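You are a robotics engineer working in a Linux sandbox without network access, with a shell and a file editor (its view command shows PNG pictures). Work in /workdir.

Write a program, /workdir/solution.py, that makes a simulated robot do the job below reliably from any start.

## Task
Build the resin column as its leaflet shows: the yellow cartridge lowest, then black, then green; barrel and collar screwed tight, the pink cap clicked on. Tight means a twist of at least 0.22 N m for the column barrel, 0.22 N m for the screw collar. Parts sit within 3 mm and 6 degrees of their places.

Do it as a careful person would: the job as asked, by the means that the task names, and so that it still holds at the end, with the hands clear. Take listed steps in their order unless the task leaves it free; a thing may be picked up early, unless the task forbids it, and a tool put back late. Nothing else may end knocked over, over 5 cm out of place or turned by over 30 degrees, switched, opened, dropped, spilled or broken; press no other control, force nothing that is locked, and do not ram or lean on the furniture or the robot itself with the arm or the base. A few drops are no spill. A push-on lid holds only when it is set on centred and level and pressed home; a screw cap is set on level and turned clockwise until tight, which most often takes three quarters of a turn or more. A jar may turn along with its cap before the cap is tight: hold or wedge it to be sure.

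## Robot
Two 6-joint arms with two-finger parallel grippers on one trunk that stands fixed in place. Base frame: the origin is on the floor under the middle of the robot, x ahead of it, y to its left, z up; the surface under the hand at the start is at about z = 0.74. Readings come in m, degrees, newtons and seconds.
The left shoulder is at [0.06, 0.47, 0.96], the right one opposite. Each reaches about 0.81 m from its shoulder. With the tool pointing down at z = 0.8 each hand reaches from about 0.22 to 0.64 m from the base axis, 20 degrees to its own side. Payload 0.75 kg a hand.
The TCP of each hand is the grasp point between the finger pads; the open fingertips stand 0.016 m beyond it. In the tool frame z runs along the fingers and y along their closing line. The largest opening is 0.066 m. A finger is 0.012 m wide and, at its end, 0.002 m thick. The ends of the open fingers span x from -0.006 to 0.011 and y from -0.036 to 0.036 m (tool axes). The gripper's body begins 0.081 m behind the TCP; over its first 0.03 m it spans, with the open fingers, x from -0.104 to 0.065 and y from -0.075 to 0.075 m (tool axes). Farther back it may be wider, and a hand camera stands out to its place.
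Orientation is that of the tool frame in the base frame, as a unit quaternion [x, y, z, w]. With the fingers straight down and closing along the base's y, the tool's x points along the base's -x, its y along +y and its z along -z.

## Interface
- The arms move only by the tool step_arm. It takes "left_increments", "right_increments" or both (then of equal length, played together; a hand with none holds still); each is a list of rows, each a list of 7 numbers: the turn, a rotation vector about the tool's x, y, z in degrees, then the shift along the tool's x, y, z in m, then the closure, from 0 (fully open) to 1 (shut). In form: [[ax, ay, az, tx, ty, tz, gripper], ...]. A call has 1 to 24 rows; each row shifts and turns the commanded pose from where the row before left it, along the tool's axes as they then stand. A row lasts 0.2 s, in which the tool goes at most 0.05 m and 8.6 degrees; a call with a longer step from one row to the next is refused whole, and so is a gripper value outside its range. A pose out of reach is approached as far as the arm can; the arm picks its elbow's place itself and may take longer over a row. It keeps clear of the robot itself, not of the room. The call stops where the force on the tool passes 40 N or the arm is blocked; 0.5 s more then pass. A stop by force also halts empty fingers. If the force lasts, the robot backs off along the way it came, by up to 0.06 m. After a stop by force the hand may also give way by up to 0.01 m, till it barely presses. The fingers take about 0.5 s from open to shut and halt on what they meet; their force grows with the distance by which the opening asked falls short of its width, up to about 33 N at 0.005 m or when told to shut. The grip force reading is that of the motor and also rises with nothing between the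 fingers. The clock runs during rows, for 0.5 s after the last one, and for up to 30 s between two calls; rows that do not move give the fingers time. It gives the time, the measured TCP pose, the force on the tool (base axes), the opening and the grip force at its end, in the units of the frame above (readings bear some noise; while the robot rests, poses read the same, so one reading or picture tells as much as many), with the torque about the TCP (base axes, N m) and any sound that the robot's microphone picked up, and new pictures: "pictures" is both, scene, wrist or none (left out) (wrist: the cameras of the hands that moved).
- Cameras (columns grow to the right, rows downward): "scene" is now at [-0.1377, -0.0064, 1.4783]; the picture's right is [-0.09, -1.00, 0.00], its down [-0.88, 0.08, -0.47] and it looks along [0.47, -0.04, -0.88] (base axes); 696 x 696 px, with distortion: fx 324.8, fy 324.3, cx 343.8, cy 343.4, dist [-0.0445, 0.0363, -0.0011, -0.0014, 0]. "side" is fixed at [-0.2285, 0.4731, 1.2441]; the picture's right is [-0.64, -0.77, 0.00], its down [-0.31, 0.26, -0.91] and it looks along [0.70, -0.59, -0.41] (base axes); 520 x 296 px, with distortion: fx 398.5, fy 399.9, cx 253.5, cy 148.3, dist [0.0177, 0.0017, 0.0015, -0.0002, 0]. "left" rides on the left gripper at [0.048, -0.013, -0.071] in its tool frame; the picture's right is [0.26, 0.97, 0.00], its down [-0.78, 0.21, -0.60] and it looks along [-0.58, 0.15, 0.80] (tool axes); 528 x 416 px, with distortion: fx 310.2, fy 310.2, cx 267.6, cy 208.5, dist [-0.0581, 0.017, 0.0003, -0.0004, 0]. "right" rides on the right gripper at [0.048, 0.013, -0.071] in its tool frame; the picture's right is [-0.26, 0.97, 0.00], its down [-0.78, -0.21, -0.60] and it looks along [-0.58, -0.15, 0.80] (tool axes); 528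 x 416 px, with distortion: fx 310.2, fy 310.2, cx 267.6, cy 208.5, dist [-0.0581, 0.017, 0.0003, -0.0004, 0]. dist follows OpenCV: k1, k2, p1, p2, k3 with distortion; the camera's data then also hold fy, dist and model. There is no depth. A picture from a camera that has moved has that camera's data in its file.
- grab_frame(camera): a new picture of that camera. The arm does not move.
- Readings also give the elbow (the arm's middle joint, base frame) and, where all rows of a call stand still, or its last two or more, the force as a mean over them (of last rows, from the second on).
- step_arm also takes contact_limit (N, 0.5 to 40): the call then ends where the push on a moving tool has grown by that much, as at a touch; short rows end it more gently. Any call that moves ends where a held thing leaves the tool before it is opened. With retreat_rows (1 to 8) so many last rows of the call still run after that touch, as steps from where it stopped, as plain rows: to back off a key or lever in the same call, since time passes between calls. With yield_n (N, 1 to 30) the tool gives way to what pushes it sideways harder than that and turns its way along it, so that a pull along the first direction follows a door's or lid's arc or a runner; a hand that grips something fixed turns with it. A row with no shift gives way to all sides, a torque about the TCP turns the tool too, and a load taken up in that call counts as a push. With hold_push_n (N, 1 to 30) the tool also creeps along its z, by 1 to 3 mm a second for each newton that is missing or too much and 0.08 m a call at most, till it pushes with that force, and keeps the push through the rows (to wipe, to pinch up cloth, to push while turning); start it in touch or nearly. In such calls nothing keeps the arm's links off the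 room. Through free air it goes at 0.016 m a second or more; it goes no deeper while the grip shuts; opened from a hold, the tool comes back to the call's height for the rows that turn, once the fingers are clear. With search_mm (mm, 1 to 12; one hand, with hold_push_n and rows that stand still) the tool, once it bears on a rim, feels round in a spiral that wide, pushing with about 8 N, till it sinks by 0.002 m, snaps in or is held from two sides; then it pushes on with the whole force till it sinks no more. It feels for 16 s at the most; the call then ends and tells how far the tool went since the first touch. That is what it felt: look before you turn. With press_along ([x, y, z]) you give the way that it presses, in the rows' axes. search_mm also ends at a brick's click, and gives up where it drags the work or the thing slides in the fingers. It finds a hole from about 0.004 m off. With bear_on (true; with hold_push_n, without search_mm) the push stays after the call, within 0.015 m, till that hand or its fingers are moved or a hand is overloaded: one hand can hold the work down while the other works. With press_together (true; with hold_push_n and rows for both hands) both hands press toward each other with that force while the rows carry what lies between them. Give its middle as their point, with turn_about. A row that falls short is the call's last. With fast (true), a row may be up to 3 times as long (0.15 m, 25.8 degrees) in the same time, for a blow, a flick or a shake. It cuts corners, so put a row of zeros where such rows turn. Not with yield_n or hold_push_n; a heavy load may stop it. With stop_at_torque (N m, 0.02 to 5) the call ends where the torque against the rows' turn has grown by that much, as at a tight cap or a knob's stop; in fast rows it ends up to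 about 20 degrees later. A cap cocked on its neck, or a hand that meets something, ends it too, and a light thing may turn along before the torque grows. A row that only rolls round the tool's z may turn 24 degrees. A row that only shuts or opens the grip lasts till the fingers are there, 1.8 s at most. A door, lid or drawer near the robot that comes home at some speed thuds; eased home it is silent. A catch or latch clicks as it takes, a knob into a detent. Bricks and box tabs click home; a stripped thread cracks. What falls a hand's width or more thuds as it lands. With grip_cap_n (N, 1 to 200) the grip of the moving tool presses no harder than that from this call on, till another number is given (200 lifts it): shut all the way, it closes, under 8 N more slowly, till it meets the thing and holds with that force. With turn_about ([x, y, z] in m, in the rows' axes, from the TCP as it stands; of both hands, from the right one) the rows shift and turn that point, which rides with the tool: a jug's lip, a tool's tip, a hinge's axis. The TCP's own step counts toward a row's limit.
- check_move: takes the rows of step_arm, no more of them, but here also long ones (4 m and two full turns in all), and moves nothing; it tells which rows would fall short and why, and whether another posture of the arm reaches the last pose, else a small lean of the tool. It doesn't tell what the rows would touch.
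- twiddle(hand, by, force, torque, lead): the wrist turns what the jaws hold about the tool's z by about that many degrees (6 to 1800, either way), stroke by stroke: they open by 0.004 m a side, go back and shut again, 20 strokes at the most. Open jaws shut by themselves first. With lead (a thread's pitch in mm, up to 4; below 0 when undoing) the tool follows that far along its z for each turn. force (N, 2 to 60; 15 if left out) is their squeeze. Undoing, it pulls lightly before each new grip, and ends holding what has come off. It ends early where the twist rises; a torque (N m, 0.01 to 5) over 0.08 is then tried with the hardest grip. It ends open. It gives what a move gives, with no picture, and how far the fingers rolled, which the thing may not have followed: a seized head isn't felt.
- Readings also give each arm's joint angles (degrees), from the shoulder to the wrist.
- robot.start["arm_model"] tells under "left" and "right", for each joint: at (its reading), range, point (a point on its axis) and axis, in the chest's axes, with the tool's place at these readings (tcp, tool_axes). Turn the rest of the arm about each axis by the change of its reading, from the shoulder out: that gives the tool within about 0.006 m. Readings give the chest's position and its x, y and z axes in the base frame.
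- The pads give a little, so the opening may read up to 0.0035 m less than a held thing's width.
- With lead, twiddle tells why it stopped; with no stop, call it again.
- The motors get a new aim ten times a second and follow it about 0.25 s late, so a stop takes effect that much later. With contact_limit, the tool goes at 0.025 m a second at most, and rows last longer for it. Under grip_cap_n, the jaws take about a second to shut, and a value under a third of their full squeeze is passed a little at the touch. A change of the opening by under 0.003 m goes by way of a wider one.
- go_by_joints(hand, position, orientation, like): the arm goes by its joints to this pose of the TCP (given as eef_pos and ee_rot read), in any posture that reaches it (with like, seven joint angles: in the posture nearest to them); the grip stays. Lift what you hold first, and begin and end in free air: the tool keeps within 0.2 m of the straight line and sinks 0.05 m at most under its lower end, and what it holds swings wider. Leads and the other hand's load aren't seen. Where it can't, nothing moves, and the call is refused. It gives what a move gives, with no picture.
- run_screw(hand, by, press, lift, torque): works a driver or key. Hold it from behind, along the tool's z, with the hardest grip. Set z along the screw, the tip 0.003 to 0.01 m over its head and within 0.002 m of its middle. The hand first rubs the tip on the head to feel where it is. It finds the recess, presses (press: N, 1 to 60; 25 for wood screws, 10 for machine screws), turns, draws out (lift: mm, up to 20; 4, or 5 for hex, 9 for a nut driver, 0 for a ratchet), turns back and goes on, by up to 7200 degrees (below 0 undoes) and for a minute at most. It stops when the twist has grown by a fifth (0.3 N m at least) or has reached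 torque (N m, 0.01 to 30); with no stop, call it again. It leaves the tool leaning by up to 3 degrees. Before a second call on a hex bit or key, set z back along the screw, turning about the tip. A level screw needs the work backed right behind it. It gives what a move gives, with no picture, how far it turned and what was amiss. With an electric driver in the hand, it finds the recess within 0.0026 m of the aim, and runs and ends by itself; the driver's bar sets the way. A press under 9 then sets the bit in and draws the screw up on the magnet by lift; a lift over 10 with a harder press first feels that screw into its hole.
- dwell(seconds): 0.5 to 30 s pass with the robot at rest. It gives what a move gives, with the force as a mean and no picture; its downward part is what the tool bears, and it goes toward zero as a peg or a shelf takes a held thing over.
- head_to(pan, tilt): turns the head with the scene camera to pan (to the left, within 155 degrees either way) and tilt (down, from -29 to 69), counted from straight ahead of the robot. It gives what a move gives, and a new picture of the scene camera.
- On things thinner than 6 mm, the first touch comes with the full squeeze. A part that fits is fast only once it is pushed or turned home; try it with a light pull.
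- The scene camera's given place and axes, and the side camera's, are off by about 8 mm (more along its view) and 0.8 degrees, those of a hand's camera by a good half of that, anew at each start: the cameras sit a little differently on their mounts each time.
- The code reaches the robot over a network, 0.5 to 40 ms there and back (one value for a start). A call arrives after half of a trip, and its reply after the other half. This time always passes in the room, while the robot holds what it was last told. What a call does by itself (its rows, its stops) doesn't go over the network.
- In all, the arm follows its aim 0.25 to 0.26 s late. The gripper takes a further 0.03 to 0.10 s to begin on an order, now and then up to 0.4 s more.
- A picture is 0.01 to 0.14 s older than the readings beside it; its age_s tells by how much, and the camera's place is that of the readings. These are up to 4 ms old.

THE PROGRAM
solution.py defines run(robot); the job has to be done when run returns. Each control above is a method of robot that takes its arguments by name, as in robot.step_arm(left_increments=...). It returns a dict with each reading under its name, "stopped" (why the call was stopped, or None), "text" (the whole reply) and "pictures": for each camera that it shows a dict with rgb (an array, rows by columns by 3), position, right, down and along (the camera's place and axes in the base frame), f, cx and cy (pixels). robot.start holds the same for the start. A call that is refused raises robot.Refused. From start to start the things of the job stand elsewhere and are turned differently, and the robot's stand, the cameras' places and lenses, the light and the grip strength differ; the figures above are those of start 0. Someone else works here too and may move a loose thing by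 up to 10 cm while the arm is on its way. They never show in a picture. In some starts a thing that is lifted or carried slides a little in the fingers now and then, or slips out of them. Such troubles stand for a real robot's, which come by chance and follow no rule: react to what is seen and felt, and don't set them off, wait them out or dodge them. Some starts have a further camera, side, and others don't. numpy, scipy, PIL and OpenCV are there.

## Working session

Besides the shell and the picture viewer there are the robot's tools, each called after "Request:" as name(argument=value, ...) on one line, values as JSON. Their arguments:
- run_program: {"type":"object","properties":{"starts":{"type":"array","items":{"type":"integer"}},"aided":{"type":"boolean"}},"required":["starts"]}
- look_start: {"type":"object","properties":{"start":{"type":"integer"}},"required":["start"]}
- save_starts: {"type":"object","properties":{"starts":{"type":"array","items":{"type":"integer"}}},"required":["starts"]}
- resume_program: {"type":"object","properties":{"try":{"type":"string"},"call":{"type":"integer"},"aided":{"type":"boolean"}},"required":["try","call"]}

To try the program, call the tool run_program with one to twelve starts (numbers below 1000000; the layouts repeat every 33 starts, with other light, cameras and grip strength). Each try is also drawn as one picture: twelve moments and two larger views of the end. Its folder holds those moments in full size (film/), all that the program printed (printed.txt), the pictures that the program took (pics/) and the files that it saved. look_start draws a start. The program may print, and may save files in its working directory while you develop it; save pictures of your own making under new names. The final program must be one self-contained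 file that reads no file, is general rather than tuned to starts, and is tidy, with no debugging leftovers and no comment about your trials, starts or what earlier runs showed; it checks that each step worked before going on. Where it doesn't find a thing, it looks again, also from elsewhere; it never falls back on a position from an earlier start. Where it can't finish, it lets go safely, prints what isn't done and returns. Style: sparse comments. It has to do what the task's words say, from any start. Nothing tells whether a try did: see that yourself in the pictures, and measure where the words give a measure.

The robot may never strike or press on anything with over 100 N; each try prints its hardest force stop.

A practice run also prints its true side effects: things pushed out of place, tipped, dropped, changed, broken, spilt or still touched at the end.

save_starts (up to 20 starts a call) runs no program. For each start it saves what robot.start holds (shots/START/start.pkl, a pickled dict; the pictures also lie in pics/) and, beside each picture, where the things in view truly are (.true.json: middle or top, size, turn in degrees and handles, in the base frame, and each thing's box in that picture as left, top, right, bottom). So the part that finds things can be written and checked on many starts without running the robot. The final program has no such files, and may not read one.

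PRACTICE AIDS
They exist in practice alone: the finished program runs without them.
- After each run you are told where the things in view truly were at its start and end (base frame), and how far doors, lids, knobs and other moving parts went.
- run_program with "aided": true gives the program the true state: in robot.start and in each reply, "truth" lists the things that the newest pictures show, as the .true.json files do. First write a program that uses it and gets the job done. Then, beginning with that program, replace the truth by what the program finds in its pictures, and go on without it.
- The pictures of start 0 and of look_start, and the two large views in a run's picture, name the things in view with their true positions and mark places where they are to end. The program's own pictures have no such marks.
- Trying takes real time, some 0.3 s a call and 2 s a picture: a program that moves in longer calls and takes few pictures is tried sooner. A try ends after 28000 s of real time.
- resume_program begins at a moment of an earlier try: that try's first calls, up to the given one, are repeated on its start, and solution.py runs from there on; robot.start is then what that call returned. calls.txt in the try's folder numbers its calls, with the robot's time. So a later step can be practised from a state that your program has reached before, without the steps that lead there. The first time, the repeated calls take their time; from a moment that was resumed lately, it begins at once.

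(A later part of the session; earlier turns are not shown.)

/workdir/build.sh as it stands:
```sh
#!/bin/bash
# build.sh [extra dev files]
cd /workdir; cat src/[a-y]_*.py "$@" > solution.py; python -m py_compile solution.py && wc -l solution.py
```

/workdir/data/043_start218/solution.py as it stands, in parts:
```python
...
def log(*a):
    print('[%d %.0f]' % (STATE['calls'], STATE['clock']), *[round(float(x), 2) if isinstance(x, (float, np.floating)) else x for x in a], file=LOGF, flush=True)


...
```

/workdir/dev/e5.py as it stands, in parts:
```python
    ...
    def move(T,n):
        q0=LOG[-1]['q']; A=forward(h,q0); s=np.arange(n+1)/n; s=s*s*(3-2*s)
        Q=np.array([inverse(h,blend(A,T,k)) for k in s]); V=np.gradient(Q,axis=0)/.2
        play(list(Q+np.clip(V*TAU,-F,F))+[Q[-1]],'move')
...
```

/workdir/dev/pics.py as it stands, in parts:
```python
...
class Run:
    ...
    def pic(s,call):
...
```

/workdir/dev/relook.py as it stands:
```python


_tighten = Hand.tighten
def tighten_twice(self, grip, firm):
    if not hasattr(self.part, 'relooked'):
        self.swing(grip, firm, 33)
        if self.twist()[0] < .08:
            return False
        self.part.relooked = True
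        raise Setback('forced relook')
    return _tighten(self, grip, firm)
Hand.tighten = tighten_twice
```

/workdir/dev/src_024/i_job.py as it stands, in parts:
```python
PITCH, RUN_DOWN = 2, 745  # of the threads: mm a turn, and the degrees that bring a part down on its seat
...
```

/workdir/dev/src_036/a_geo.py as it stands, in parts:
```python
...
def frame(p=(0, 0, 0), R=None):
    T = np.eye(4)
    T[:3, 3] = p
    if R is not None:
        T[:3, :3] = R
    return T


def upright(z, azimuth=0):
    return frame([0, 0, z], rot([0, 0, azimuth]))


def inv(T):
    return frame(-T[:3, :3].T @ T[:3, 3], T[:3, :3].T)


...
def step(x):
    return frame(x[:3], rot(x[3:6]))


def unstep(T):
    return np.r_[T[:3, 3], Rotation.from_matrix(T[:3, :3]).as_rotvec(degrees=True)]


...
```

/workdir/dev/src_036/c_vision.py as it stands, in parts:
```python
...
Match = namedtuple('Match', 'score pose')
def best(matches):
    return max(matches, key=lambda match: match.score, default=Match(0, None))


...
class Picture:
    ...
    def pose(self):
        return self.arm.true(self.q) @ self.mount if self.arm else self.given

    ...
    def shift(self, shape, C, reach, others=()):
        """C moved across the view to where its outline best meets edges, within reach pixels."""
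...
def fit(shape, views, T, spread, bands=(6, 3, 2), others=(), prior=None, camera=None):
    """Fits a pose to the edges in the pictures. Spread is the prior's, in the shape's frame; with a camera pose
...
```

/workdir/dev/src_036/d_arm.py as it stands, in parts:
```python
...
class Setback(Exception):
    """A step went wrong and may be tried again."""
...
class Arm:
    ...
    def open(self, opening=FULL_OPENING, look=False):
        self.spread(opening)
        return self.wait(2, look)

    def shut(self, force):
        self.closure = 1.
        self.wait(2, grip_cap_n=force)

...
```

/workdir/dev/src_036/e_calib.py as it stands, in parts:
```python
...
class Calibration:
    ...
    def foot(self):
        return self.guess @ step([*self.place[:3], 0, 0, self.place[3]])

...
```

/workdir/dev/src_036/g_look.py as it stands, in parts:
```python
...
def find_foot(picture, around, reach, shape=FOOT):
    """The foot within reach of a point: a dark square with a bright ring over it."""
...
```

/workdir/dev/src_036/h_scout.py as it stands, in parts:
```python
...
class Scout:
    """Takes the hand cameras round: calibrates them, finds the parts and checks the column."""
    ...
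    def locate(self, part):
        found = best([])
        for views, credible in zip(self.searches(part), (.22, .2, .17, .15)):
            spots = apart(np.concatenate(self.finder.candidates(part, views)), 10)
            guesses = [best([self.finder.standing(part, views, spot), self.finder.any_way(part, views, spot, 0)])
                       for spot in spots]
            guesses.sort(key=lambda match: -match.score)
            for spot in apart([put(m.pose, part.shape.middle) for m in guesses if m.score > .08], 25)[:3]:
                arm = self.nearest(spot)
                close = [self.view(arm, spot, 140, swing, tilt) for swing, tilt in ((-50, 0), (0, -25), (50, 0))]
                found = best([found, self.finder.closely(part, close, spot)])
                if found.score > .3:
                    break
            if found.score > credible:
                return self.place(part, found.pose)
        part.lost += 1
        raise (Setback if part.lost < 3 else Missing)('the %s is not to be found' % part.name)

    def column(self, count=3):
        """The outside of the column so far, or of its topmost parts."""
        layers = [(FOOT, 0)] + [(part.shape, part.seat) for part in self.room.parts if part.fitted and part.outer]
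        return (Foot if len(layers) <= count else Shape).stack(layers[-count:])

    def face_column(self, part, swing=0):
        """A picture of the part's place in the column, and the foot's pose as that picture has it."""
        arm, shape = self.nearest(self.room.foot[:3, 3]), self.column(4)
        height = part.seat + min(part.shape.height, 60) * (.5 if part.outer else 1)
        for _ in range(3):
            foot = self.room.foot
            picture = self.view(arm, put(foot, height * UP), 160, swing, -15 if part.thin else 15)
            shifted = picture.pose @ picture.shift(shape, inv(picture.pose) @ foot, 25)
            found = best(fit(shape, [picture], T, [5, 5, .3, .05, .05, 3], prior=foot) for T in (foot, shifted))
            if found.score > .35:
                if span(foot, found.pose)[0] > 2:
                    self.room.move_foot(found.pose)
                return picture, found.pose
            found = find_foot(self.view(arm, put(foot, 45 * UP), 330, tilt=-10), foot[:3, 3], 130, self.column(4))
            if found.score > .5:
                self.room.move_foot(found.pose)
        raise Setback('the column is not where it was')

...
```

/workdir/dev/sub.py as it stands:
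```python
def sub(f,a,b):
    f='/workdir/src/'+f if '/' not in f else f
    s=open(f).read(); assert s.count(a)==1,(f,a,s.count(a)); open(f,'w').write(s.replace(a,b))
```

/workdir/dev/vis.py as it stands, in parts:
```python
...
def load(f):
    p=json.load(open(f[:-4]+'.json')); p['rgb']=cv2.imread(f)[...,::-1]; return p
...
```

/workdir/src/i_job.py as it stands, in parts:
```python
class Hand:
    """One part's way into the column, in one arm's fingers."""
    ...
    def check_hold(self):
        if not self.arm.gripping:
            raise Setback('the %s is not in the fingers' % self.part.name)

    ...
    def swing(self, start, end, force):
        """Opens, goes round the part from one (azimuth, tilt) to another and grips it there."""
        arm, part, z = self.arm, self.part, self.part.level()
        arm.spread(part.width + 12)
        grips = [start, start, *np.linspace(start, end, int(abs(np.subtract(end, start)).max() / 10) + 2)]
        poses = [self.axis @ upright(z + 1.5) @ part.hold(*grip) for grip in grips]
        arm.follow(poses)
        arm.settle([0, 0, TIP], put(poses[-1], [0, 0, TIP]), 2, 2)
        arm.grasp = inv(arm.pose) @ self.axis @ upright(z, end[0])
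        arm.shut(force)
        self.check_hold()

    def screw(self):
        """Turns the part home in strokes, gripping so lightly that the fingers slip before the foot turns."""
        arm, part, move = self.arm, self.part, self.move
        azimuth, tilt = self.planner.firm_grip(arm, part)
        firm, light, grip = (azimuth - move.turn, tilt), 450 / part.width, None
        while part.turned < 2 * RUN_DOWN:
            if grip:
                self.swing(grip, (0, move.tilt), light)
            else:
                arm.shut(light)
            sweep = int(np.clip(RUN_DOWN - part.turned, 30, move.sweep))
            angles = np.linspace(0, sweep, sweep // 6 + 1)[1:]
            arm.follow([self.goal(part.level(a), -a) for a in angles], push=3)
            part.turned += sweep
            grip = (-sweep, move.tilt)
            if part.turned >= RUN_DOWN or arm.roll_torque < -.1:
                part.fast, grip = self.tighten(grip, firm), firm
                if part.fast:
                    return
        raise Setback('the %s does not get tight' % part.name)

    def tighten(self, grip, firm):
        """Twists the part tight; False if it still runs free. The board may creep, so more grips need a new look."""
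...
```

```bash
cd /workdir && for s in 232 224; do echo == $s; grep -E "\] column " data/043_start$s/log.txt | sed -E 's/^\[([0-9]+) [0-9]+\] column \[[^]]*\] \[ *([-0-9.]+) +([-0-9.]+).*T(\[[^]]*\]).* y([-0-9.]+) .*/\1 est \2,\3 T\4 \5/' | tr '\n' '|'; echo; done; sed -n '/^\[11[0-9] /,/^\[16[5-7] /p' data/043_start232/log.txt | grep -E "align|hover|stroke|shut|strain|settle|gauge" | cut -c1-135 | head -48
```

```text
== 232
73 est 469.34,22.73 T[470, 20, 778] -90.0|93 est 469.34,22.73 T[470, 20, 778] -90.0|167 est 459.98,20.48 T[461, 17, 777] -97.0|191 est 459.98,20.48 T[461, 17, 778] -98.0|207 est 459.98,20.48 T[461, 17, 778] -98.0|242 est 459.98,20.48 T[461, 17, 778] -98.0|275 est 459.98,20.48 T[461, 17, 778] -98.0|298 est 459.98,20.48 T[461, 17, 778] -98.0|313 est 459.98,20.48 T[461, 18, 778] -98.0|386 est 459.98,20.48 T[460, 18, 777] -98.0|409 est 457.29,19.4 T[458, 17, 777] -101.0|431 est 457.29,19.4 T[458, 17, 777] -101.0|
== 224
73 est 574.87,18.64 T[570, 20, 778] -90.0|90 est 574.87,18.64 T[570, 20, 778] -90.0|185 est 571.31,20.65 T[567, 22, 777] -92.0|218 est 571.31,20.65 T[567, 22, 777] -93.0|240 est 571.31,20.65 T[567, 22, 778] -93.0|257 est 571.31,20.65 T[567, 22, 778] -93.0|278 est 571.31,20.65 T[567, 22, 778] -93.0|306 est 571.31,20.65 T[567, 22, 778] -93.0|326 est 571.31,20.65 T[567, 22, 778] -93.0|433 est 571.31,20.65 T[567, 22, 777] -94.0|504 est 562.99,18.67 T[559, 20, 777] -101.0|534 est 562.99,18.67 T[558, 19, 777] -103.0|556 est 562.99,18.67 T[558, 19, 778] -103.0|
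[111 324] settle True 8 [-1.06  0.07  0.44]
[112 325] gauge [-0.06  1.14 -0.32  0.59  0.15 -0.  ] 0.62/0.62 z 59.2 open 38.7 T[469, 20, 861] t1 z[807, 914] y-100.0 @112
[116 330] settle True 3 [ 0.02  0.3  -0.31]
[117 331] gauge [-0.71  0.31 -0.34  0.18  0.4  -0.  ] 0.62/0.61 z 58.3 open 38.7 T[470, 20, 860] t1 z[806, 913] y-100.0 @117
[121 336] settle True 3 [ 0.39  0.48 -0.3 ]
[122 337] gauge [-1.11  0.21 -0.11  0.12  0.58 -0.  ] 0.62/0.62 z 58.6 open 38.7 T[470, 20, 860] t1 z[807, 913] y-100.0 @122
[122 337] hover 59 [-0.95  0.59 58.59  0.7  -0.26]
[123 338] shut 11.25 [-0.  -0.  -0.1] open 38.7
[124 342] stroke 100 [-0.11  0.67 56.82 -0.34 -0.23] F[-0.2, 0.3, -0.9] M[0.15, -0.14, 0.05] roll 0.01 open 38.7 next 11.25
[126 349] settle True 0 [-0.82 -0.43 -0.67]
[127 351] shut 11.25 [ 1.08  1.41 -0.22] open 40.0
[128 355] stroke 200 [-1.35  0.17 55.95 -0.18 -0.19] F[-7.1, 4.7, -4.7] M[-0.2, -0.14, 0.07] roll 0.01 open 40.0 next 11.25
[130 362] settle True 0 [-1.68 -0.81  0.2 ]
[131 364] shut 11.25 [ 2.08  2.41 -0.07] open 39.0
[132 368] stroke 300 [-1.55 -1.9  55.16 -0.14 -0.02] F[-0.3, -1.1, -2.9] M[-0.01, 0.0, -0.03] roll 0.03 open 39.0 next 11.25
[134 375] settle True 0 [-0.07 -0.21 -1.12]
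[135 377] shut 11.25 [ 0.68  2.   -1.89] open 39.6
[136 382] stroke 400 [-1.73 -0.37 53.01 -0.01 -0.3 ] F[2.6, -2.7, -2.0] M[-0.04, 0.06, -0.05] roll 0.02 open 39.6 next 11.25
[138 389] settle True 0 [-0.16 -0.74 -0.48]
[139 391] shut 11.25 [ 1.28  2.51 -1.17] open 39.2
[140 395] stroke 500 [-1.62 -0.16 52.57 -0.13 -0.29] F[-5.6, 2.5, -5.6] M[-0.19, -0.19, 0.04] roll 0.06 open 39.0 next 11.25
[142 402] settle True 0 [-1.61 -0.05  1.15]
[143 404] shut 11.25 [2.96 2.11 0.37] open 39.6
[144 408] stroke 600 [-2.23 -1.96 54.23 -0.23 -0.28] F[-5.3, 3.1, -3.4] M[-0.11, -0.23, 0.09] roll 0.03 open 39.6 next 11.25
[146 415] settle True 0 [-1.65 -0.59  0.36]
[147 417] shut 11.25 [ 3.17  2.4  -0.19] open 38.9
[148 422] stroke 700 [-2.76 -1.9  52.61 -0.05 -0.15] F[-7.0, 5.1, -5.8] M[-0.21, -0.12, 0.08] roll -0.01 open 38.9 next 11.25
[151 430] settle True 1 [ 0.89 -1.43 -0.36]
[152 432] shut 11.25 [3.26 4.42 0.12] open 38.8
[153 435] stroke 745 [-2.46 -6.32 53.42 -0.09  0.59] F[1.8, -4.0, -2.1] M[-0.05, -0.12, 0.07] roll -0.04 open 38.3 next 33
[158 442] settle True 4 [-0.93 -1.07  0.49]
[159 443] shut 33 [-5.43 -4.1   0.5 ] open 38.2
[160 444]   strain [-6.12 -4.33 53.18  0.35  0.01] gave 0.35 F[-3.3, 4.0, 5.0] M[-0.14, 0.0, 0.22] roll -0.23 open 38.2
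[161 445]   strain [-5.81 -4.14 53.09  0.16 -0.08] gave 0.68 F[3.5, -4.2, 8.9] M[0.1, 0.03, 0.32] roll -0.31 open 38.2
[162 447]   strain [-5.43 -4.06 52.88  0.02 -0.07] gave 0.62 F[5.4, -6.1, 12.0] M[0.11, 0.1, 0.28] roll -0.28 open 38.2
[163 448]   strain [-5.54 -3.89 52.98 -0.01 -0.11] gave 0.66 F[-0.2, -0.4, 7.5] M[0.12, 0.02, 0.34] roll -0.32 open 38.2
[164 449]   strain [-5.43 -3.97 53.18 -0.01 -0.12] gave 0.10 F[1.1, -2.6, 2.9] M[0.27, -0.2, 0.05] roll 0.01 open 38.2
```

```bash
cd /workdir && cat > dev/walk.py <<'E'
import sys,glob,re,pickle,numpy as np
rows=[]
for pre in sys.argv[1:]:
  for d in sorted(glob.glob('/workdir/data/%s*'%pre)):
    P=pickle.load(open(d+'/data.pkl','rb'))['pics']; L=open(d+'/log.txt').read().split('\n'); cur=None
    for l in L:
        if not l.startswith('['): continue
        c=int(l[1:].split()[0])
        if '] firm' in l: cur=dict(c0=c,pull=[])
        elif cur is not None and '] shut' in l:
            v=np.array(re.search(r'shut \S+ \[(.*?)\]',l).group(1).split(),float); cur['pull'].append(np.hypot(*v[:2]))
        elif cur is not None and 'let go' in l:
            A=[p for p in P if p['call']<=cur['c0']][-1]['truth']; B=[p for p in P if p['call']>c]
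            if B:
                B=B[0]['truth']; a,b=A['column foot'],B['column foot']
                rows.append((round(1000*np.hypot(*(np.array(a['centre'])-b['centre'])[:2]),1),b['yaw']-a['yaw'],d.split('/')[-1][:3]+d[-3:],l.split()[-1],np.round(cur['pull'],1)))
            cur=None
rows.sort(key=lambda r:-max(r[4]))
for r in rows[:12]: print(*r[:4],' '.join(map(str,r[4])))
print(len(rows),'max pull percentiles',np.percentile([max(r[4]) for r in rows],[25,50,75,90]))
print('drift>3:',[(r[0],r[1],float(max(r[4]))) for r in rows if r[0]>3])
E
python dev/walk.py 032 033 034 035 037 040 043 | sed 's/np.float64//g'; cat dev/reinspect.py | head -30; cat dev/off.py | head -40
```

```text
13.6 -11.0 032114 barrel 0.1 0.9 0.8 0.3 1.3 1.8 2.6 3.0 1.9 2.0 2.1 1.8 2.1 2.3 2.9 6.9
8.5 -7.0 043232 barrel 0.0 1.8 3.2 2.1 2.8 3.6 4.0 5.5 6.8
8.2 -7.0 043224 collar 0.1 6.0 5.3 5.6
0.0 -1.0 032114 collar 1.3 0.4 3.1 1.8 2.2 1.5 4.1 3.1 2.1 1.2 0.6 0.9 0.5 0.3 0.7 0.3
1.4 0.0 034121 barrel 0.4 2.3 1.2 4.0 2.2 2.1 0.9 0.1
5.0 0.0 043229 collar 0.0 0.1 0.6 2.7 1.7 2.6 2.9 2.5 1.4 2.3 3.4 1.7 3.7 1.4
1.4 0.0 032105 barrel 0.1 2.6 0.6 2.7 0.5 3.6 1.2 1.1 0.9 3.0 0.4
5.4 -1.0 035125 barrel 0.0 2.6 0.6 1.5 1.8 1.9 0.9 1.1 3.2 3.6 1.6 0.8 1.1 1.3 0.3 0.2
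2.8 0.0 040232 barrel 0.1 1.8 2.4 0.6 1.7 2.6 3.0 3.6 0.5 0.6
2.8 0.0 032102 collar 0.0 0.9 0.8 1.1 1.2 3.4 1.4 2.1 0.3 0.3 0.6
2.2 0.0 034131 barrel 0.5 2.1 2.9 0.7 1.5 2.4 0.4 3.4 1.5 3.2 3.3 3.3 0.9 1.1 1.4 1.3
1.4 0.0 034118 barrel 0.3 1.1 2.1 0.4 0.5 0.4 0.0 0.3 1.7 1.3 1.8 3.2 0.4 0.5
71 max pull percentiles [1.35 2.1  2.8  3.6 ]
drift>3: [((13.6), -11.0, 6.9), ((8.5), -7.0, 6.8), ((8.2), -7.0, 6.0), ((5.0), 0.0, 3.7), ((5.4), -1.0, 3.6), ((4.5), -1.0, 3.0), ((3.6), 0.0, 2.9), ((4.5), -4.0, 2.6)]
exec(open('/workdir/dev/pics.py').read())
import re,collections
S=collections.defaultdict(list)
for n in sys.argv[1:]:
    R=Run(n)
    for l in R.log:
        m=re.match(r'\[(\d+) \d+\] inspect (\w+ \w+) (none|\[.*?\])',l)
        if not m: continue
        c=int(m.group(1)); room=R.room(c); part=room.by[m.group(2)]
        if part.thin: continue
        p=R.pic(c); sc=Scout(None,[],room); shape=sc.column(4); foot=room.foot
        shifted = p.pose @ p.shift(shape, inv(p.pose) @ foot, 25)
        foot = best(fit(shape, [p], T, [5, 5, .3, .05, .05, 3], prior=foot) for T in (foot, shifted)).pose
        axis=frame(foot[:3,3])
        f=best(sc.finder.mounted(part,p,axis@upright(z)) for z in np.arange(part.seat,part.mouth+4,3))
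        t=re.search(r'T\[(.*?)\]',l); tz=float(t.group(1).split(',')[2]) if t else 0
        there=abs(tz-748-part.seat-part.shape.height/2)<4
        S[part.name,there].append(f.score)
        if there and f.score<.42 or not there: print(n,c,part.name,there,m.group(3),'%.2f'%f.score,(inv(axis)@f.pose)[:3,3],l[l.find(' T['):][:40])
for k,v in S.items(): print(k,len(v),np.percentile(v,[0,10,50,100]))
import pickle,glob,json,sys,time
for _f in sorted(glob.glob('/workdir/src/[a-y]_*.py')): exec(compile(open(_f).read(),_f,'exec'))
np.set_printoptions(precision=2,suppress=True,linewidth=200)
class Fake:
    def __init__(s,start): s.start=start
def overlay(pic,items,sc=2,im=None):
    if im is None: im=cv2.resize(pic.rgb[...,::-1].astype(np.uint8),None,fx=sc,fy=sc,interpolation=cv2.INTER_CUBIC)
    for shape,C in items:
        for u in pic.trace(shape,C)[1]: cv2.circle(im,tuple(np.round(((u+.5)*sc-.5)*16).astype(int)),14,(255,0,255),-1,cv2.LINE_AA,4)
    return im
def sheet(ims,cols,f='/tmp/a.png'):
    H=max(i.shape[0] for i in ims);W=max(i.shape[1] for i in ims)
    M=np.zeros((H*((len(ims)+cols-1)//cols),W*cols,3),np.uint8)
    for k,i in enumerate(ims): M[k//cols*H:k//cols*H+i.shape[0],k%cols*W:k%cols*W+i.shape[1]]=i
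    cv2.imwrite(f,M)
```

```bash
cd /workdir && sed -n '/^\[433 /,/^\[449 /p' data/043_start224/log.txt | grep -vE "strain" | cut -c1-150; echo; grep -hE "seen (screw collar|column barrel)" data/043_start*/log.txt | grep -E " (9[01][0-9]|85[0-9])\.?[0-9]? *\] tilt" | cut -c1-110; cat dev/pics.py | head -30; cat > dev/reface.py <<'E'
exec(open('/workdir/dev/pics.py').read())
R=Run('043_start224')
for c in sorted(p['call'] for p in R.D['pics'] if 480<=p['call']<=504) if hasattr(R,'D') else []:
    pass
print([a for a in dir(R) if not a.startswith('_')])
E
python dev/reface.py
```

```text
[433 933] column [ 0.64 -0.    0.17  0.01  0.02 -2.48] [571.31  20.65 747.94] T[567, 22, 777] t0 z[748, 806] y-94.0 @433
[433 933] inspect screw collar [ -0.4  -0.3 147.5] tilt 0.3 148:0.66 148:0.66 153:0.17 156:0.12 159:0.14 162:0.13 165:0.11 T[567, 22, 905] t0 z[895, 9
[433 933] place screw collar [570.9  20.4 905.4] tilt 0.0 T[567, 22, 905] t0 z[895, 915] y-47.0 @433
[433 933] PLAN screw collar  left cost 138 tilt 40 az -45 turn -11 sweep 60 none
[435 941] seen screw collar 0.61 [571.   21.1 905.4] tilt 0.2 [ 0.08  0.64 -0.02] T[567, 22, 905] t0 z[895, 915] y-47.0 @435
[436 943] seen screw collar 0.63 [571.2  21.1 905.3] tilt 0.2 [ 0.19  0.08 -0.15] T[567, 22, 905] t0 z[895, 915] y-47.0 @436
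[438 947] settle True 1 [0.79 0.22 0.76]
[439 948] shut 20 [ 0.17 -0.12 -0.09] open 49.9
[439 948] firm -41.31 30
[440 949] shut 9.0 [-0.1  0.1  0.1] open 49.9
[441 952] stroke 775 [ -4.05  -6.28 145.41   0.24   0.43] F[5.5, -7.9, 0.0] M[0.11, -0.19, 0.19] roll -0.02 open 50.3 next 33
[443 955] settle True 1 [-2.12  0.24 -1.02]
[444 956] shut 33 [-3.85 -4.6   0.19] open 49.8

[170 518] seen column barrel 0.60 [474.3 -25.8 852.7] tilt 0.3 [ 0.73  0.2  -0.36] T[470, -30, 854] t0 z[801, 
[171 520] seen column barrel 0.57 [474.4 -25.8 853. ] tilt 0.3 [ 0.18 -0.02  0.22] T[470, -30, 854] t0 z[801, 
[370 937] seen screw collar 0.54 [474.4 -24.7 904.3] tilt 0.1 [0.59 1.06 0.08] T[471, -29, 905] t0 z[895, 915]
[371 938] seen screw collar 0.52 [474.5 -24.8 904.3] tilt 0.1 [ 0.04 -0.13 -0.02] T[471, -29, 905] t0 z[895, 9
[186 446] seen column barrel 0.48 [570.7  20.9 854.1] tilt 0.1 [-0.57  0.14  0.08] T[567, 22, 854] t0 z[801, 9
[187 448] seen column barrel 0.48 [570.6  21.1 854.1] tilt 0.2 [-0.2   0.12  0.02] T[567, 22, 854] t0 z[801, 9
[435 941] seen screw collar 0.61 [571.   21.1 905.4] tilt 0.2 [ 0.08  0.64 -0.02] T[567, 22, 905] t0 z[895, 91
[436 943] seen screw collar 0.63 [571.2  21.1 905.3] tilt 0.2 [ 0.19  0.08 -0.15] T[567, 22, 905] t0 z[895, 91
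[505 1072] seen screw collar 0.61 [563.1  18.  905.4] tilt 0.1 [ 0.05 -0.92  0.18] T[559, 19, 905] t0 z[895, 9
[506 1074] seen screw collar 0.54 [562.7  18.1 906. ] tilt 0.2 [-0.42  0.08  0.63] T[559, 19, 905] t0 z[895, 9
[183 479] seen column barrel 0.56 [519.4 -24.8 853.2] tilt 0.3 [ 1.57 -0.28  0.1 ] T[520, -30, 854] t0 z[801, 
[184 480] seen column barrel 0.55 [519.6 -24.8 853.2] tilt 0.4 [0.27 0.05 0.08] T[520, -30, 854] t0 z[801, 907
[394 908] seen screw collar 0.43 [515.5 -22.8 904.6] tilt 0.1 [ 1.33 -1.99  0.67] T[516, -28, 905] t0 z[895, 9
[395 910] seen screw collar 0.44 [515.4 -23.1 904.8] tilt 0.2 [-0.19 -0.35  0.13] T[516, -28, 905] t0 z[895, 9
[168 458] seen column barrel 0.56 [460.   20.2 852.4] tilt 0.2 [ 0.04 -0.57 -0.25] T[461, 17, 854] t0 z[801, 9
[169 460] seen column barrel 0.53 [460.2  20.5 852.3] tilt 0.3 [ 0.07  0.3  -0.1 ] T[461, 17, 854] t0 z[801, 9
[388 1001] seen screw collar 0.73 [459.6  20.7 903.4] tilt 0.2 [-0.4   0.15 -0.24] T[460, 18, 905] t0 z[895, 9
[389 1003] seen screw collar 0.72 [459.2  20.8 903.7] tilt 0.5 [-0.4   0.15  0.28] T[460, 18, 905] t0 z[895, 9
exec(open('/workdir/dev/off.py').read())
from PIL import Image
import os
TN = {'yellow cartridge': 'resin cartridge', 'black cartridge': 'carbon cartridge', 'green cartridge': 'guard cartridge'}
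def folder(name): return '/workdir/data/'+name if os.path.exists('/workdir/data/'+name) else '/workdir/runs/'+name
class Run:
    def __init__(s, name):
        s.name=name; s.D=pickle.load(open(f'{folder(name)}/data.pkl','rb'))
        s.files=[f for f in sorted(glob.glob(f'{folder(name)}/pics/*.png'),key=lambda f:(int(f.split('/')[-1].split('_')[0]),f)) if '/000_' not in f and 'scene' not in f and 'side' not in f]
        if len(s.files)>len(s.D['pics']):
            keep=[]; it=iter(s.files)
            for m in s.D['pics']:
                c=(forward(m['arm'],m['q'])@step(MOUNT[m['arm']]))[:3,3]
                for f in it:
                    if m['arm'] in f and np.linalg.norm(np.array(json.load(open(f[:-3]+'json'))['position'])*1000-c)<2.5: keep.append(f); break
            s.files=keep
        s.log=open(f'{folder(name)}/log.txt').read().split('\n')
    def index(s,call): return next(i for i,p in enumerate(s.D['pics']) if p['call']>=call)
    def find(s,text,n=0): return s.calls(text)[n]
    def calls(s,text): return [int(l[1:].split()[0]) for l in s.log if text in l and l[0]=='[']
    def pic(s,call):
        i=s.index(call); m=s.D['pics'][i]; f=s.files[i]
        d=json.load(open(f[:-3]+'json')); d['rgb']=np.array(Image.open(f).convert('RGB'))
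        arm=Arm.__new__(Arm); arm.name=m['arm']; arm.errors=m['errors']; arm.q=m['q']; arm.opening=m['opening']
        arm.held=m['held'] and Part(m['held']); arm.grasp=m['grasp']; arm.grey=m.get('grey')
        if arm.grey is None and 'grey' in m:
            late=[p for p in s.D['pics'] if p['arm']==arm.name and p['grey'] is not None]
            if late: arm.grey=late[0]['grey']; arm.errors=late[0]['errors']
        p=Picture(d,arm); p.meta=m; p.file=f; return p
    def room(s,call):
['D', 'calls', 'files', 'find', 'index', 'log', 'name', 'pic', 'room']
```

```bash
cd /workdir && cat > dev/reface.py <<'E'
exec(open('/workdir/dev/pics.py').read())
R=Run('043_start224')
for c in [p['call'] for p in R.D['pics'] if 480<=p['call']<=504]:
    room=R.room(c); p=R.pic(c); sc=Scout(None,[],room); shape=sc.column(4); foot=room.foot
    dist=np.linalg.norm(p.pose[:3,3]-foot[:3,3])
    shifted = p.pose @ p.shift(shape, inv(p.pose) @ foot, 25)
    a=best(fit(shape, [p], T, [5, 5, .3, .05, .05, 3], prior=foot) for T in (foot, shifted))
    b=best(fit(shape, [p], frame([x,y,0])@foot@upright(0,t), [5, 5, .3, .05, .05, 3]) for x,y,t in product((-12,-6,0,6,12),(-12,-6,0,6,12),(-10,0)))
    f=find_foot(p, foot[:3,3],130,shape) if dist>330 else Match(0,foot)
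    print(c,p.arm.name,'%.0f'%dist,*['| %.2f %s'%(m.score,unstep(inv(foot)@m.pose)[[0,1,5]].round(1)) for m in (a,b,f)])
E
python dev/reface.py
```

```text
482 left 289 | 0.34 [-8.  -2.  -0.9] | 0.27 [-6.2 -4.2 -6.8] | 0.00 [0. 0. 0.]
483 left 372 | 0.41 [-7.9 -2.8 -1.7] | 0.43 [ -8.2  -2.5 -10. ] | 0.44 [-8.3 -2.4 -9.7]
484 left 288 | 0.35 [-8.4 -2.2 -1. ] | 0.27 [-6.8 -3.9 -7.1] | 0.00 [0. 0. 0.]
485 left 372 | 0.42 [-8.1 -2.6 -2.5] | 0.44 [-8.4 -2.3 -9.7] | 0.45 [-8.6 -2.1 -9.4]
486 left 292 | 0.34 [-8.2 -2.5 -0.7] | 0.29 [-6.7 -4.1 -7.5] | 0.00 [0. 0. 0.]
487 left 373 | 0.42 [-8.  -3.  -2.2] | 0.43 [-8.3 -2.8 -9.7] | 0.44 [-8.4 -2.6 -9.6]
488 left 291 | 0.34 [-8.2 -2.3 -0.5] | 0.30 [-6.4 -4.2 -7.3] | 0.00 [0. 0. 0.]
489 left 374 | 0.42 [-8.  -2.8 -2.2] | 0.43 [-8.3 -2.6 -9.7] | 0.44 [-8.5 -2.4 -9.5]
490 left 289 | 0.35 [-8.  -2.4 -0.7] | 0.30 [-6.4 -4.1 -7.5] | 0.00 [0. 0. 0.]
491 left 372 | 0.42 [-8.3 -2.8 -2.5] | 0.43 [-8.6 -2.6 -9.8] | 0.44 [-8.8 -2.3 -9.6]
492 left 291 | 0.34 [-8.1 -2.4 -0.5] | 0.30 [-6.5 -4.1 -7.2] | 0.00 [0. 0. 0.]
493 left 375 | 0.42 [-7.9 -2.4 -2.6] | 0.44 [-8.2 -2.1 -9.7] | 0.44 [-8.4 -1.9 -9.4]
494 left 290 | 0.33 [-8.1 -2.  -0.4] | 0.28 [-6.3 -4.2 -7.1] | 0.00 [0. 0. 0.]
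495 left 373 | 0.41 [-7.5 -3.1 -1.4] | 0.43 [-7.4 -3.2 -9.6] | 0.45 [-7.9 -2.7 -9.8]
496 left 296 | 0.32 [-7.7 -2.5 -0.3] | 0.30 [-6.1 -4.3 -7.6] | 0.00 [0. 0. 0.]
497 left 372 | 0.41 [-7.7 -2.8 -1.9] | 0.42 [-7.5 -3.  -9.3] | 0.44 [-8.  -2.4 -9.7]
498 left 293 | 0.33 [-7.9 -2.5 -0.1] | 0.30 [-6.3 -4.2 -7.7] | 0.00 [0. 0. 0.]
499 left 373 | 0.42 [-8.  -2.6 -2.3] | 0.43 [-8.2 -2.4 -9.7] | 0.44 [-8.5 -2.2 -9.5]
500 left 289 | 0.35 [-7.9 -2.3 -1.1] | 0.28 [-6.1 -4.4 -6.8] | 0.00 [0. 0. 0.]
501 left 375 | 0.42 [-8.3 -2.5 -2.2] | 0.44 [-8.6 -2.2 -9.6] | 0.45 [-8.9 -1.9 -9.3]
502 left 289 | 0.35 [-7.5 -2.8 -0.5] | 0.29 [-6.1 -4.3 -7.9] | 0.00 [0. 0. 0.]
503 left 372 | 0.42 [-7.9 -3.1 -2.2] | 0.43 [-7.7 -3.2 -9.5] | 0.44 [-8.4 -2.7 -9.6]
504 left 290 | 0.35 [-8.3 -2.2 -0.5] | 0.28 [-6.6 -4.1 -7.3] | 0.00 [0. 0. 0.]
```

```bash
cd /workdir && python - <<'E'
exec(open('/workdir/dev/sub.py').read())
sub('i_job.py', """        arm.grasp = inv(arm.pose) @ self.axis @ upright(z, end[0])
        arm.shut(force)
        self.check_hold()
""", """        before, arm.grasp = arm.pose, inv(arm.pose) @ self.axis @ upright(z, end[0])
        arm.shut(force)
        self.check_hold()
        if np.linalg.norm((arm.pose - before)[:2, 3]) > 4.5:  # the closing fingers have drawn the hand aside
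            raise Setback('the column has crept away')
""")
sub('i_job.py', """        firm, light, grip = (azimuth - move.turn, tilt), 450 / part.width, None
        while part.turned < 2 * RUN_DOWN:
            if grip:
                self.swing(grip, (0, move.tilt), light)
            else:
                arm.shut(light)
""", """        firm, light, start = (azimuth - move.turn, tilt), 450 / part.width, (0, move.tilt)
        grip, snug = start, False
        while part.turned < 2 * RUN_DOWN:
            if snug or part.turned >= RUN_DOWN:
                part.fast, grip = self.tighten(grip, firm), firm
                if part.fast:
                    return
            if grip == start:
                arm.shut(light)
            else:
                self.swing(grip, start, light)
""")
sub('i_job.py', """            grip = (-sweep, move.tilt)
            if part.turned >= RUN_DOWN or arm.roll_torque < -.1:
                part.fast, grip = self.tighten(grip, firm), firm
                if part.fast:
                    return
""", """            grip, snug = (-sweep, move.tilt), arm.roll_torque < -.1
""")
sub('h_scout.py', "            if found.score > .35:\n", "            if found.score > .3:\n")
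sub('h_scout.py', "            if found.score > .5:\n", "            if found.score > .4:\n")
E
cat > dev/reface.py <<'E'
exec(open('/workdir/dev/pics.py').read())
R=Run('043_start224')
for c in (482,484,486,494,496):
    room=R.room(c); p=R.pic(c); sc=Scout(None,[],room); shape=sc.column(4); out=[]
    for foot in (room.foot@step([-8.3,-2.4,0,0,0,-9.7]), *[frame(d)@room.foot for d in ([40,0,0],[-50,30,0],[0,-60,0],[20,25,0])]):
        shifted = p.pose @ p.shift(shape, inv(p.pose) @ foot, 25)
        m=best(fit(shape, [p], T, [5, 5, .3, .05, .05, 3], prior=foot) for T in (foot, shifted))
        out.append('| %.2f %s'%(m.score,unstep(inv(room.foot)@m.pose)[[0,1,5]].round(0)))
    print(c,*out)
for c in (483,495):
    room=R.room(c); p=R.pic(c); shape=Scout(None,[],room).column(4)
    print(c,['%.2f'%find_foot(p, room.foot[:3,3]+d,60,shape).score for d in ([-110,0,0],[0,120,0],[0,-120,0],[110,0,0])])
E
python dev/reface.py; sed -n '/def screw/,/def twist/p' src/i_job.py
```

```text
482 | 0.37 [ -8.  -2. -10.] | 0.12 [44.  9.  1.] | 0.17 [-46.  38.   0.] | 0.11 [ -1. -59.  -1.] | 0.16 [12. 38. -0.]
484 | 0.37 [ -8.  -2. -10.] | 0.11 [44.  7.  0.] | 0.18 [-47.  38.  -0.] | 0.10 [ -0. -60.  -1.] | 0.15 [ 9. 39.  0.]
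486 | 0.37 [ -8.  -2. -10.] | 0.12 [45.  6. -1.] | 0.14 [-46.  38.  -0.] | 0.10 [  0. -59.  -1.] | 0.17 [12. 38. -0.]
494 | 0.36 [ -8.  -2. -10.] | 0.13 [45.  6. -2.] | 0.16 [-45.  38.  -0.] | 0.11 [ -1. -60.  -1.] | 0.17 [12. 38. -0.]
496 | 0.35 [ -8.  -2. -10.] | 0.14 [13. -8. -0.] | 0.18 [-58.  24.   0.] | 0.10 [  2. -60.   0.] | 0.17 [14. 38.  0.]
483 ['0.08', '0.11', '0.12', '0.15']
495 ['0.08', '0.09', '0.10', '0.18']
    def screw(self):
        """Turns the part home in strokes, gripping so lightly that the fingers slip before the foot turns."""
        arm, part, move = self.arm, self.part, self.move
        azimuth, tilt = self.planner.firm_grip(arm, part)
        firm, light, start = (azimuth - move.turn, tilt), 450 / part.width, (0, move.tilt)
        grip, snug = start, False
        while part.turned < 2 * RUN_DOWN:
            if snug or part.turned >= RUN_DOWN:
                part.fast, grip = self.tighten(grip, firm), firm
                if part.fast:
                    return
            if grip == start:
                arm.shut(light)
            else:
                self.swing(grip, start, light)
            sweep = int(np.clip(RUN_DOWN - part.turned, 30, move.sweep))
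            angles = np.linspace(0, sweep, sweep // 6 + 1)[1:]
            arm.follow([self.goal(part.level(a), -a) for a in angles], push=3)
            part.turned += sweep
            grip, snug = (-sweep, move.tilt), arm.roll_torque < -.1
        raise Setback('the %s does not get tight' % part.name)

    def tighten(self, grip, firm):
        """Twists the part tight; False if it still runs free. The board may creep, so more grips need a new look."""
        for start in (grip, firm, firm):
            self.swing(start, firm, 33)
            first, _ = self.twist()
            if first < .08:
                return False
            second, gave = self.twist()
            if (first + second) / 2 > TIGHT and gave < 3:
                return True
        raise Setback('the %s is not tight yet' % self.part.name)

    def twist(self):
```

```bash
cd /workdir && python - <<'E'
exec(open('/workdir/dev/sub.py').read())
sub('h_scout.py', "            if found.score > .3:\n                if span", "            if found.score > .27:\n                if span")
E
cat >> dev/relook.py <<'E'
_swing = Hand.swing
def swing_early(self, *a):
    _swing(self, *a)
    if self.part.turned > 150 and not hasattr(self.part, 'crept'):
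        self.part.crept = True
        raise Setback('forced creep')
Hand.swing = swing_early
E
./build.sh dev/dbg.py dev/relook.py; diff -r dev/src_036 src | grep -c '^[<>]'
```

```text
1891 solution.py
49
```

Request:
run_program(starts=[224,232,114], aided=true)

```text
start 224: the program ran to its end; ended at 1030 s after 473 calls; force stops 0; side effects: none; picture: runs/044_start224/film.png
truly, at the start (base frame, m): large frit middle [0.47, 0.135, 0.761], turned -90.0 degrees; seal ring middle [0.47, -0.095, 0.76], turned -90.0 degrees; resin cartridge middle [0.517, -0.179, 0.763], turned 28.0 degrees; carbon cartridge middle [0.583, 0.112, 0.764], turned -73.0 degrees; guard cartridge middle [0.452, -0.195, 0.763], turned 41.0 degrees; small frit middle [0.47, 0.22, 0.761], turned -90.0 degrees; column head middle [0.54, 0.22, 0.77], turned -90.0 degrees; column barrel middle [0.65, 0.163, 0.802], turned 179.0 degrees; screw collar middle [0.639, -0.129, 0.758], turned -85.0 degrees; luer cap middle [0.49, 0.088, 0.757], turned -76.0 degrees; folded scrub top middle [0.559, -0.424, 0.769], turned -89.0 degrees; column kit board middle [0.54, 0.02, 0.75], turned -90.0 degrees; column foot middle [0.57, 0.02, 0.778], turned -90.0 degrees; folded scrub top middle [0.576, -0.419, 0.749], turned -91.0 degrees; gold sample pot middle [0.585, 0.82, 0.748], turned -90.0 degrees; brown mailer right inner wall middle [0.501, 0.922, 0.741], turned to 0.0 degrees (shut 90.0, open 0.0)
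truly, at the end (base frame, m): large frit middle [0.564, 0.022, 0.796], turned -43.0 degrees; seal ring middle [0.564, 0.023, 0.8], turned -73.0 degrees; resin cartridge middle [0.563, 0.022, 0.816], turned 87.0 degrees; carbon cartridge middle [0.564, 0.022, 0.846], turned -95.0 degrees; guard cartridge middle [0.564, 0.022, 0.876], turned 156.0 degrees; small frit middle [0.564, 0.022, 0.893], turned 160.0 degrees; column head middle [0.564, 0.022, 0.918], turned 165.0 degrees; column barrel middle [0.564, 0.023, 0.854], turned 175.0 degrees; screw collar middle [0.564, 0.023, 0.905], turned -33.0 degrees; luer cap middle [0.564, 0.022, 0.939], turned -147.0 degrees; folded scrub top middle [0.559, -0.424, 0.769], turned -89.0 degrees; folded scrub top middle [0.576, -0.419, 0.749], turned -91.0 degrees; blue scrub top middle [0.57, 0.485, 0.758]
truly, parts that move: brown mailer right inner wall turns from 90 (shut) to 0 (open) degrees: 0 at the start, 0 to 0 on the way, 0 at the end; brown mailer right wall top turns from 90 (shut) to 0 (open) degrees: 0 at the start, 0 to 0 on the way, 0 at the end; brown mailer right front ear turns from 90 (shut) to 0 (open) degrees: -0 at the start, -0 to -0 on the way, -0 at the end
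forced creep
forced relook
forced creep
forced relook
The column is built.

start 232: the program ran to its end; ended at 1049 s after 394 calls; force stops 0; side effects: none; picture: runs/044_start232/film.png
truly, at the start (base frame, m): large frit middle [0.37, 0.135, 0.761], turned -90.0 degrees; seal ring middle [0.37, -0.095, 0.76], turned -90.0 degrees; resin cartridge middle [0.365, 0.004, 0.764], turned 154.0 degrees; carbon cartridge middle [0.318, 0.199, 0.764], turned -129.0 degrees; guard cartridge middle [0.29, -0.138, 0.759], turned 25.0 degrees; small frit middle [0.37, 0.22, 0.761], turned -90.0 degrees; column head middle [0.44, 0.22, 0.77], turned -90.0 degrees; column barrel middle [0.528, 0.18, 0.802], turned -134.0 degrees; screw collar middle [0.506, -0.166, 0.758], turned 71.0 degrees; luer cap middle [0.508, -0.088, 0.756], turned 75.0 degrees; column foot middle [0.47, 0.02, 0.778], turned -90.0 degrees; column kit board middle [0.44, 0.02, 0.75], turned -90.0 degrees
truly, at the end (base frame, m): large frit middle [0.467, 0.024, 0.796], turned -137.0 degrees; seal ring middle [0.466, 0.024, 0.8], turned -78.0 degrees; resin cartridge middle [0.467, 0.024, 0.816], turned 162.0 degrees; carbon cartridge middle [0.466, 0.024, 0.846], turned 154.0 degrees; guard cartridge middle [0.466, 0.024, 0.876], turned 85.0 degrees; small frit middle [0.466, 0.024, 0.893], turned -166.0 degrees; column head middle [0.466, 0.024, 0.918], turned -156.0 degrees; column barrel middle [0.466, 0.024, 0.854], turned -110.0 degrees; screw collar middle [0.466, 0.024, 0.905], turned 57.0 degrees; luer cap middle [0.466, 0.024, 0.939], turned 80.0 degrees; folded scrub top middle [0.459, -0.424, 0.769], turned -89.0 degrees; folded scrub top middle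 [0.476, -0.419, 0.749], turned -91.0 degrees; blue scrub top middle [0.47, 0.485, 0.758]
forced creep
forced relook
forced creep
forced relook
the luer cap is not where it was
The column is built.

start 114: the program ran to its end; ended at 1152 s after 549 calls; force stops 0; side effects: none; picture: runs/044_start114/film.png
truly, at the start (base frame, m): large frit middle [0.42, 0.135, 0.76], turned -90.0 degrees; seal ring middle [0.42, -0.095, 0.76], turned -90.0 degrees; resin cartridge middle [0.366, 0.044, 0.763], turned -24.0 degrees; carbon cartridge middle [0.481, 0.221, 0.763], turned -122.0 degrees; guard cartridge middle [0.362, -0.198, 0.763], turned -135.0 degrees; small frit middle [0.42, 0.22, 0.76], turned -90.0 degrees; column head middle [0.6, 0.117, 0.769], turned -133.0 degrees; column barrel middle [0.57, 0.22, 0.801], turned -90.0 degrees; screw collar middle [0.497, -0.17, 0.758], turned -83.0 degrees; luer cap middle [0.438, 0.042, 0.756], turned 178.0 degrees; column foot middle [0.52, 0.02, 0.777], turned -90.0 degrees; column kit board middle [0.49, 0.02, 0.749], turned -90.0 degrees; resin column leaflet middle [0.741, 0.029, 0.873], turned -89.0 degrees; blue scrub top middle [0.52, 0.485, 0.758]
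truly, at the end (base frame, m): large frit middle [0.514, 0.023, 0.797], turned -48.0 degrees; seal ring middle [0.514, 0.024, 0.8], turned -77.0 degrees; resin cartridge middle [0.514, 0.025, 0.817], turned -70.0 degrees; carbon cartridge middle [0.514, 0.024, 0.847], turned 165.0 degrees; guard cartridge middle [0.514, 0.023, 0.877], turned -9.0 degrees; small frit middle [0.514, 0.023, 0.894], turned 174.0 degrees; column head middle [0.514, 0.023, 0.919], turned -167.0 degrees; column barrel middle [0.514, 0.024, 0.855], turned -120.0 degrees; screw collar middle [0.514, 0.024, 0.905], turned 41.0 degrees; luer cap middle [0.514, 0.023, 0.94], turned -135.0 degrees; folded scrub top middle [0.509, -0.424, 0.769], turned -89.0 degrees; folded scrub top middle [0.526, -0.419, 0.749], turned -91.0 degrees; blue scrub top middle [0.521, 0.485, 0.758]
forced creep
forced relook
the column barrel is not tight yet
the column barrel is not tight yet
the black cartridge has moved
the small frit has moved
the column head has moved
forced creep
forced relook
The column is built.
```

```bash
cd /workdir && cp dev/solution_036.py solution.py && cp -r runs/044_* data/ && for s in 224 232 114; do echo == $s; grep -E "\] (firm|result \[|SETBACK)" data/044_start$s/log.txt | sed -E 's/^\[([0-9]+) [0-9]+\]/\1/; s/ (False|True|none)$//; s/result //' | cut -c1-60 | tr '\n' '|'; echo; done; python dev/walk.py 044 | sed 's/np.float64//g' | head -6
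```

```text
== 224
108 firm -41.2 35|119 SETBACK forced creep|133 firm -41.2 35|177 [0.28 0.62]|177 SETBACK forced relook|186 firm -41.21 35|193 [0.25 0.62]|198 [0.36 0.81]|341 firm 43.64 40|365 SETBACK forced creep|377 firm -41.21 35|423 [0.22 0.71]|423 SETBACK forced relook|432 firm -41.35 30|440 [0.3  1.08]|445 [0.33 0.35]|
== 232
87 firm -47.55 15|96 SETBACK forced creep|103 firm -47.55 15|133 [0.32 1.38]|133 SETBACK forced relook|140 firm -47.52 10|148 [0.33 2.04]|153 [0.34 2.07]|297 firm 50.52 20|304 SETBACK forced creep|312 firm -47.52 10|341 [0.25 4.22]|341 SETBACK forced relook|349 firm -47.5 10|357 [0.29 2.89]|362 [0.33 1.78]|367 SETBACK the luer cap is not where it was|
== 114
107 firm -44.42 20|116 SETBACK forced creep|125 firm -44.42 20|155 [0.21 3.78]|155 SETBACK forced relook|166 firm -44.39 20|173 [0.2  4.38]|178 [0.27 3.94]|185 [0.23 3.59]|190 [0.23 4.82]|197 [0.18 3.12]|202 [0.27 4.04]|202 SETBACK the column barrel is not tight yet|214 firm -44.39 20|222 [0.25 2.44]|227 [0.29 3.21]|238 [0.22 3.66]|243 [0.2  3.99]|250 [0.26 2.44]|255 [0.29 2.82]|255 SETBACK the column barrel is not tight yet|266 firm -44.39 20|273 [0.25 3.37]|278 [0.23 3.01]|285 [0.29 2.17]|290 [0.33 2.24]|314 SETBACK the black cartridge has moved|359 SETBACK the small frit has moved|389 SETBACK the column head has moved|436 firm 47.4 30|449 SETBACK forced creep|460 firm -44.48 20|492 [0.27 3.48]|492 SETBACK forced relook|500 firm -44.48 20|507 [0.3  2.64]|512 [0.27 3.47]|519 [0.38 1.87]|524 [0.33 1.92]|
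1.4 0.0 044232 collar 0.0 0.5 1.4 1.4 3.4 2.6 0.3
1.0 0.0 044224 barrel 0.0 0.3 1.0 1.5 0.9 1.0 1.3 3.3 1.6 1.3 1.4
1.4 0.0 044232 barrel 0.3 0.9 2.4
0.0 0.0 044114 collar 0.1 0.7 2.3 1.1
1.0 0.0 044224 barrel 0.3 2.0 1.6 2.3
4.5 0.0 044224 collar 0.0 0.6 1.8 0.5 1.4 1.5 1.7 0.2 2.0 2.2 1.3
```

```bash
cd /workdir && ./build.sh && cp solution.py dev/solution_045.py && md5sum solution.py && awk 'length>120' solution.py | wc -l; grep -nE "truth|open\(['\"]|pickle|import " solution.py
```

```text
1741 solution.py
66b4a8ed76fad97e0a93d08216e34aa8  solution.py
0
2:import re
3:from collections import namedtuple
4:from functools import cached_property, lru_cache
5:from itertools import product
7:import numpy as np
8:import cv2
9:from scipy.spatial.transform import Rotation
```

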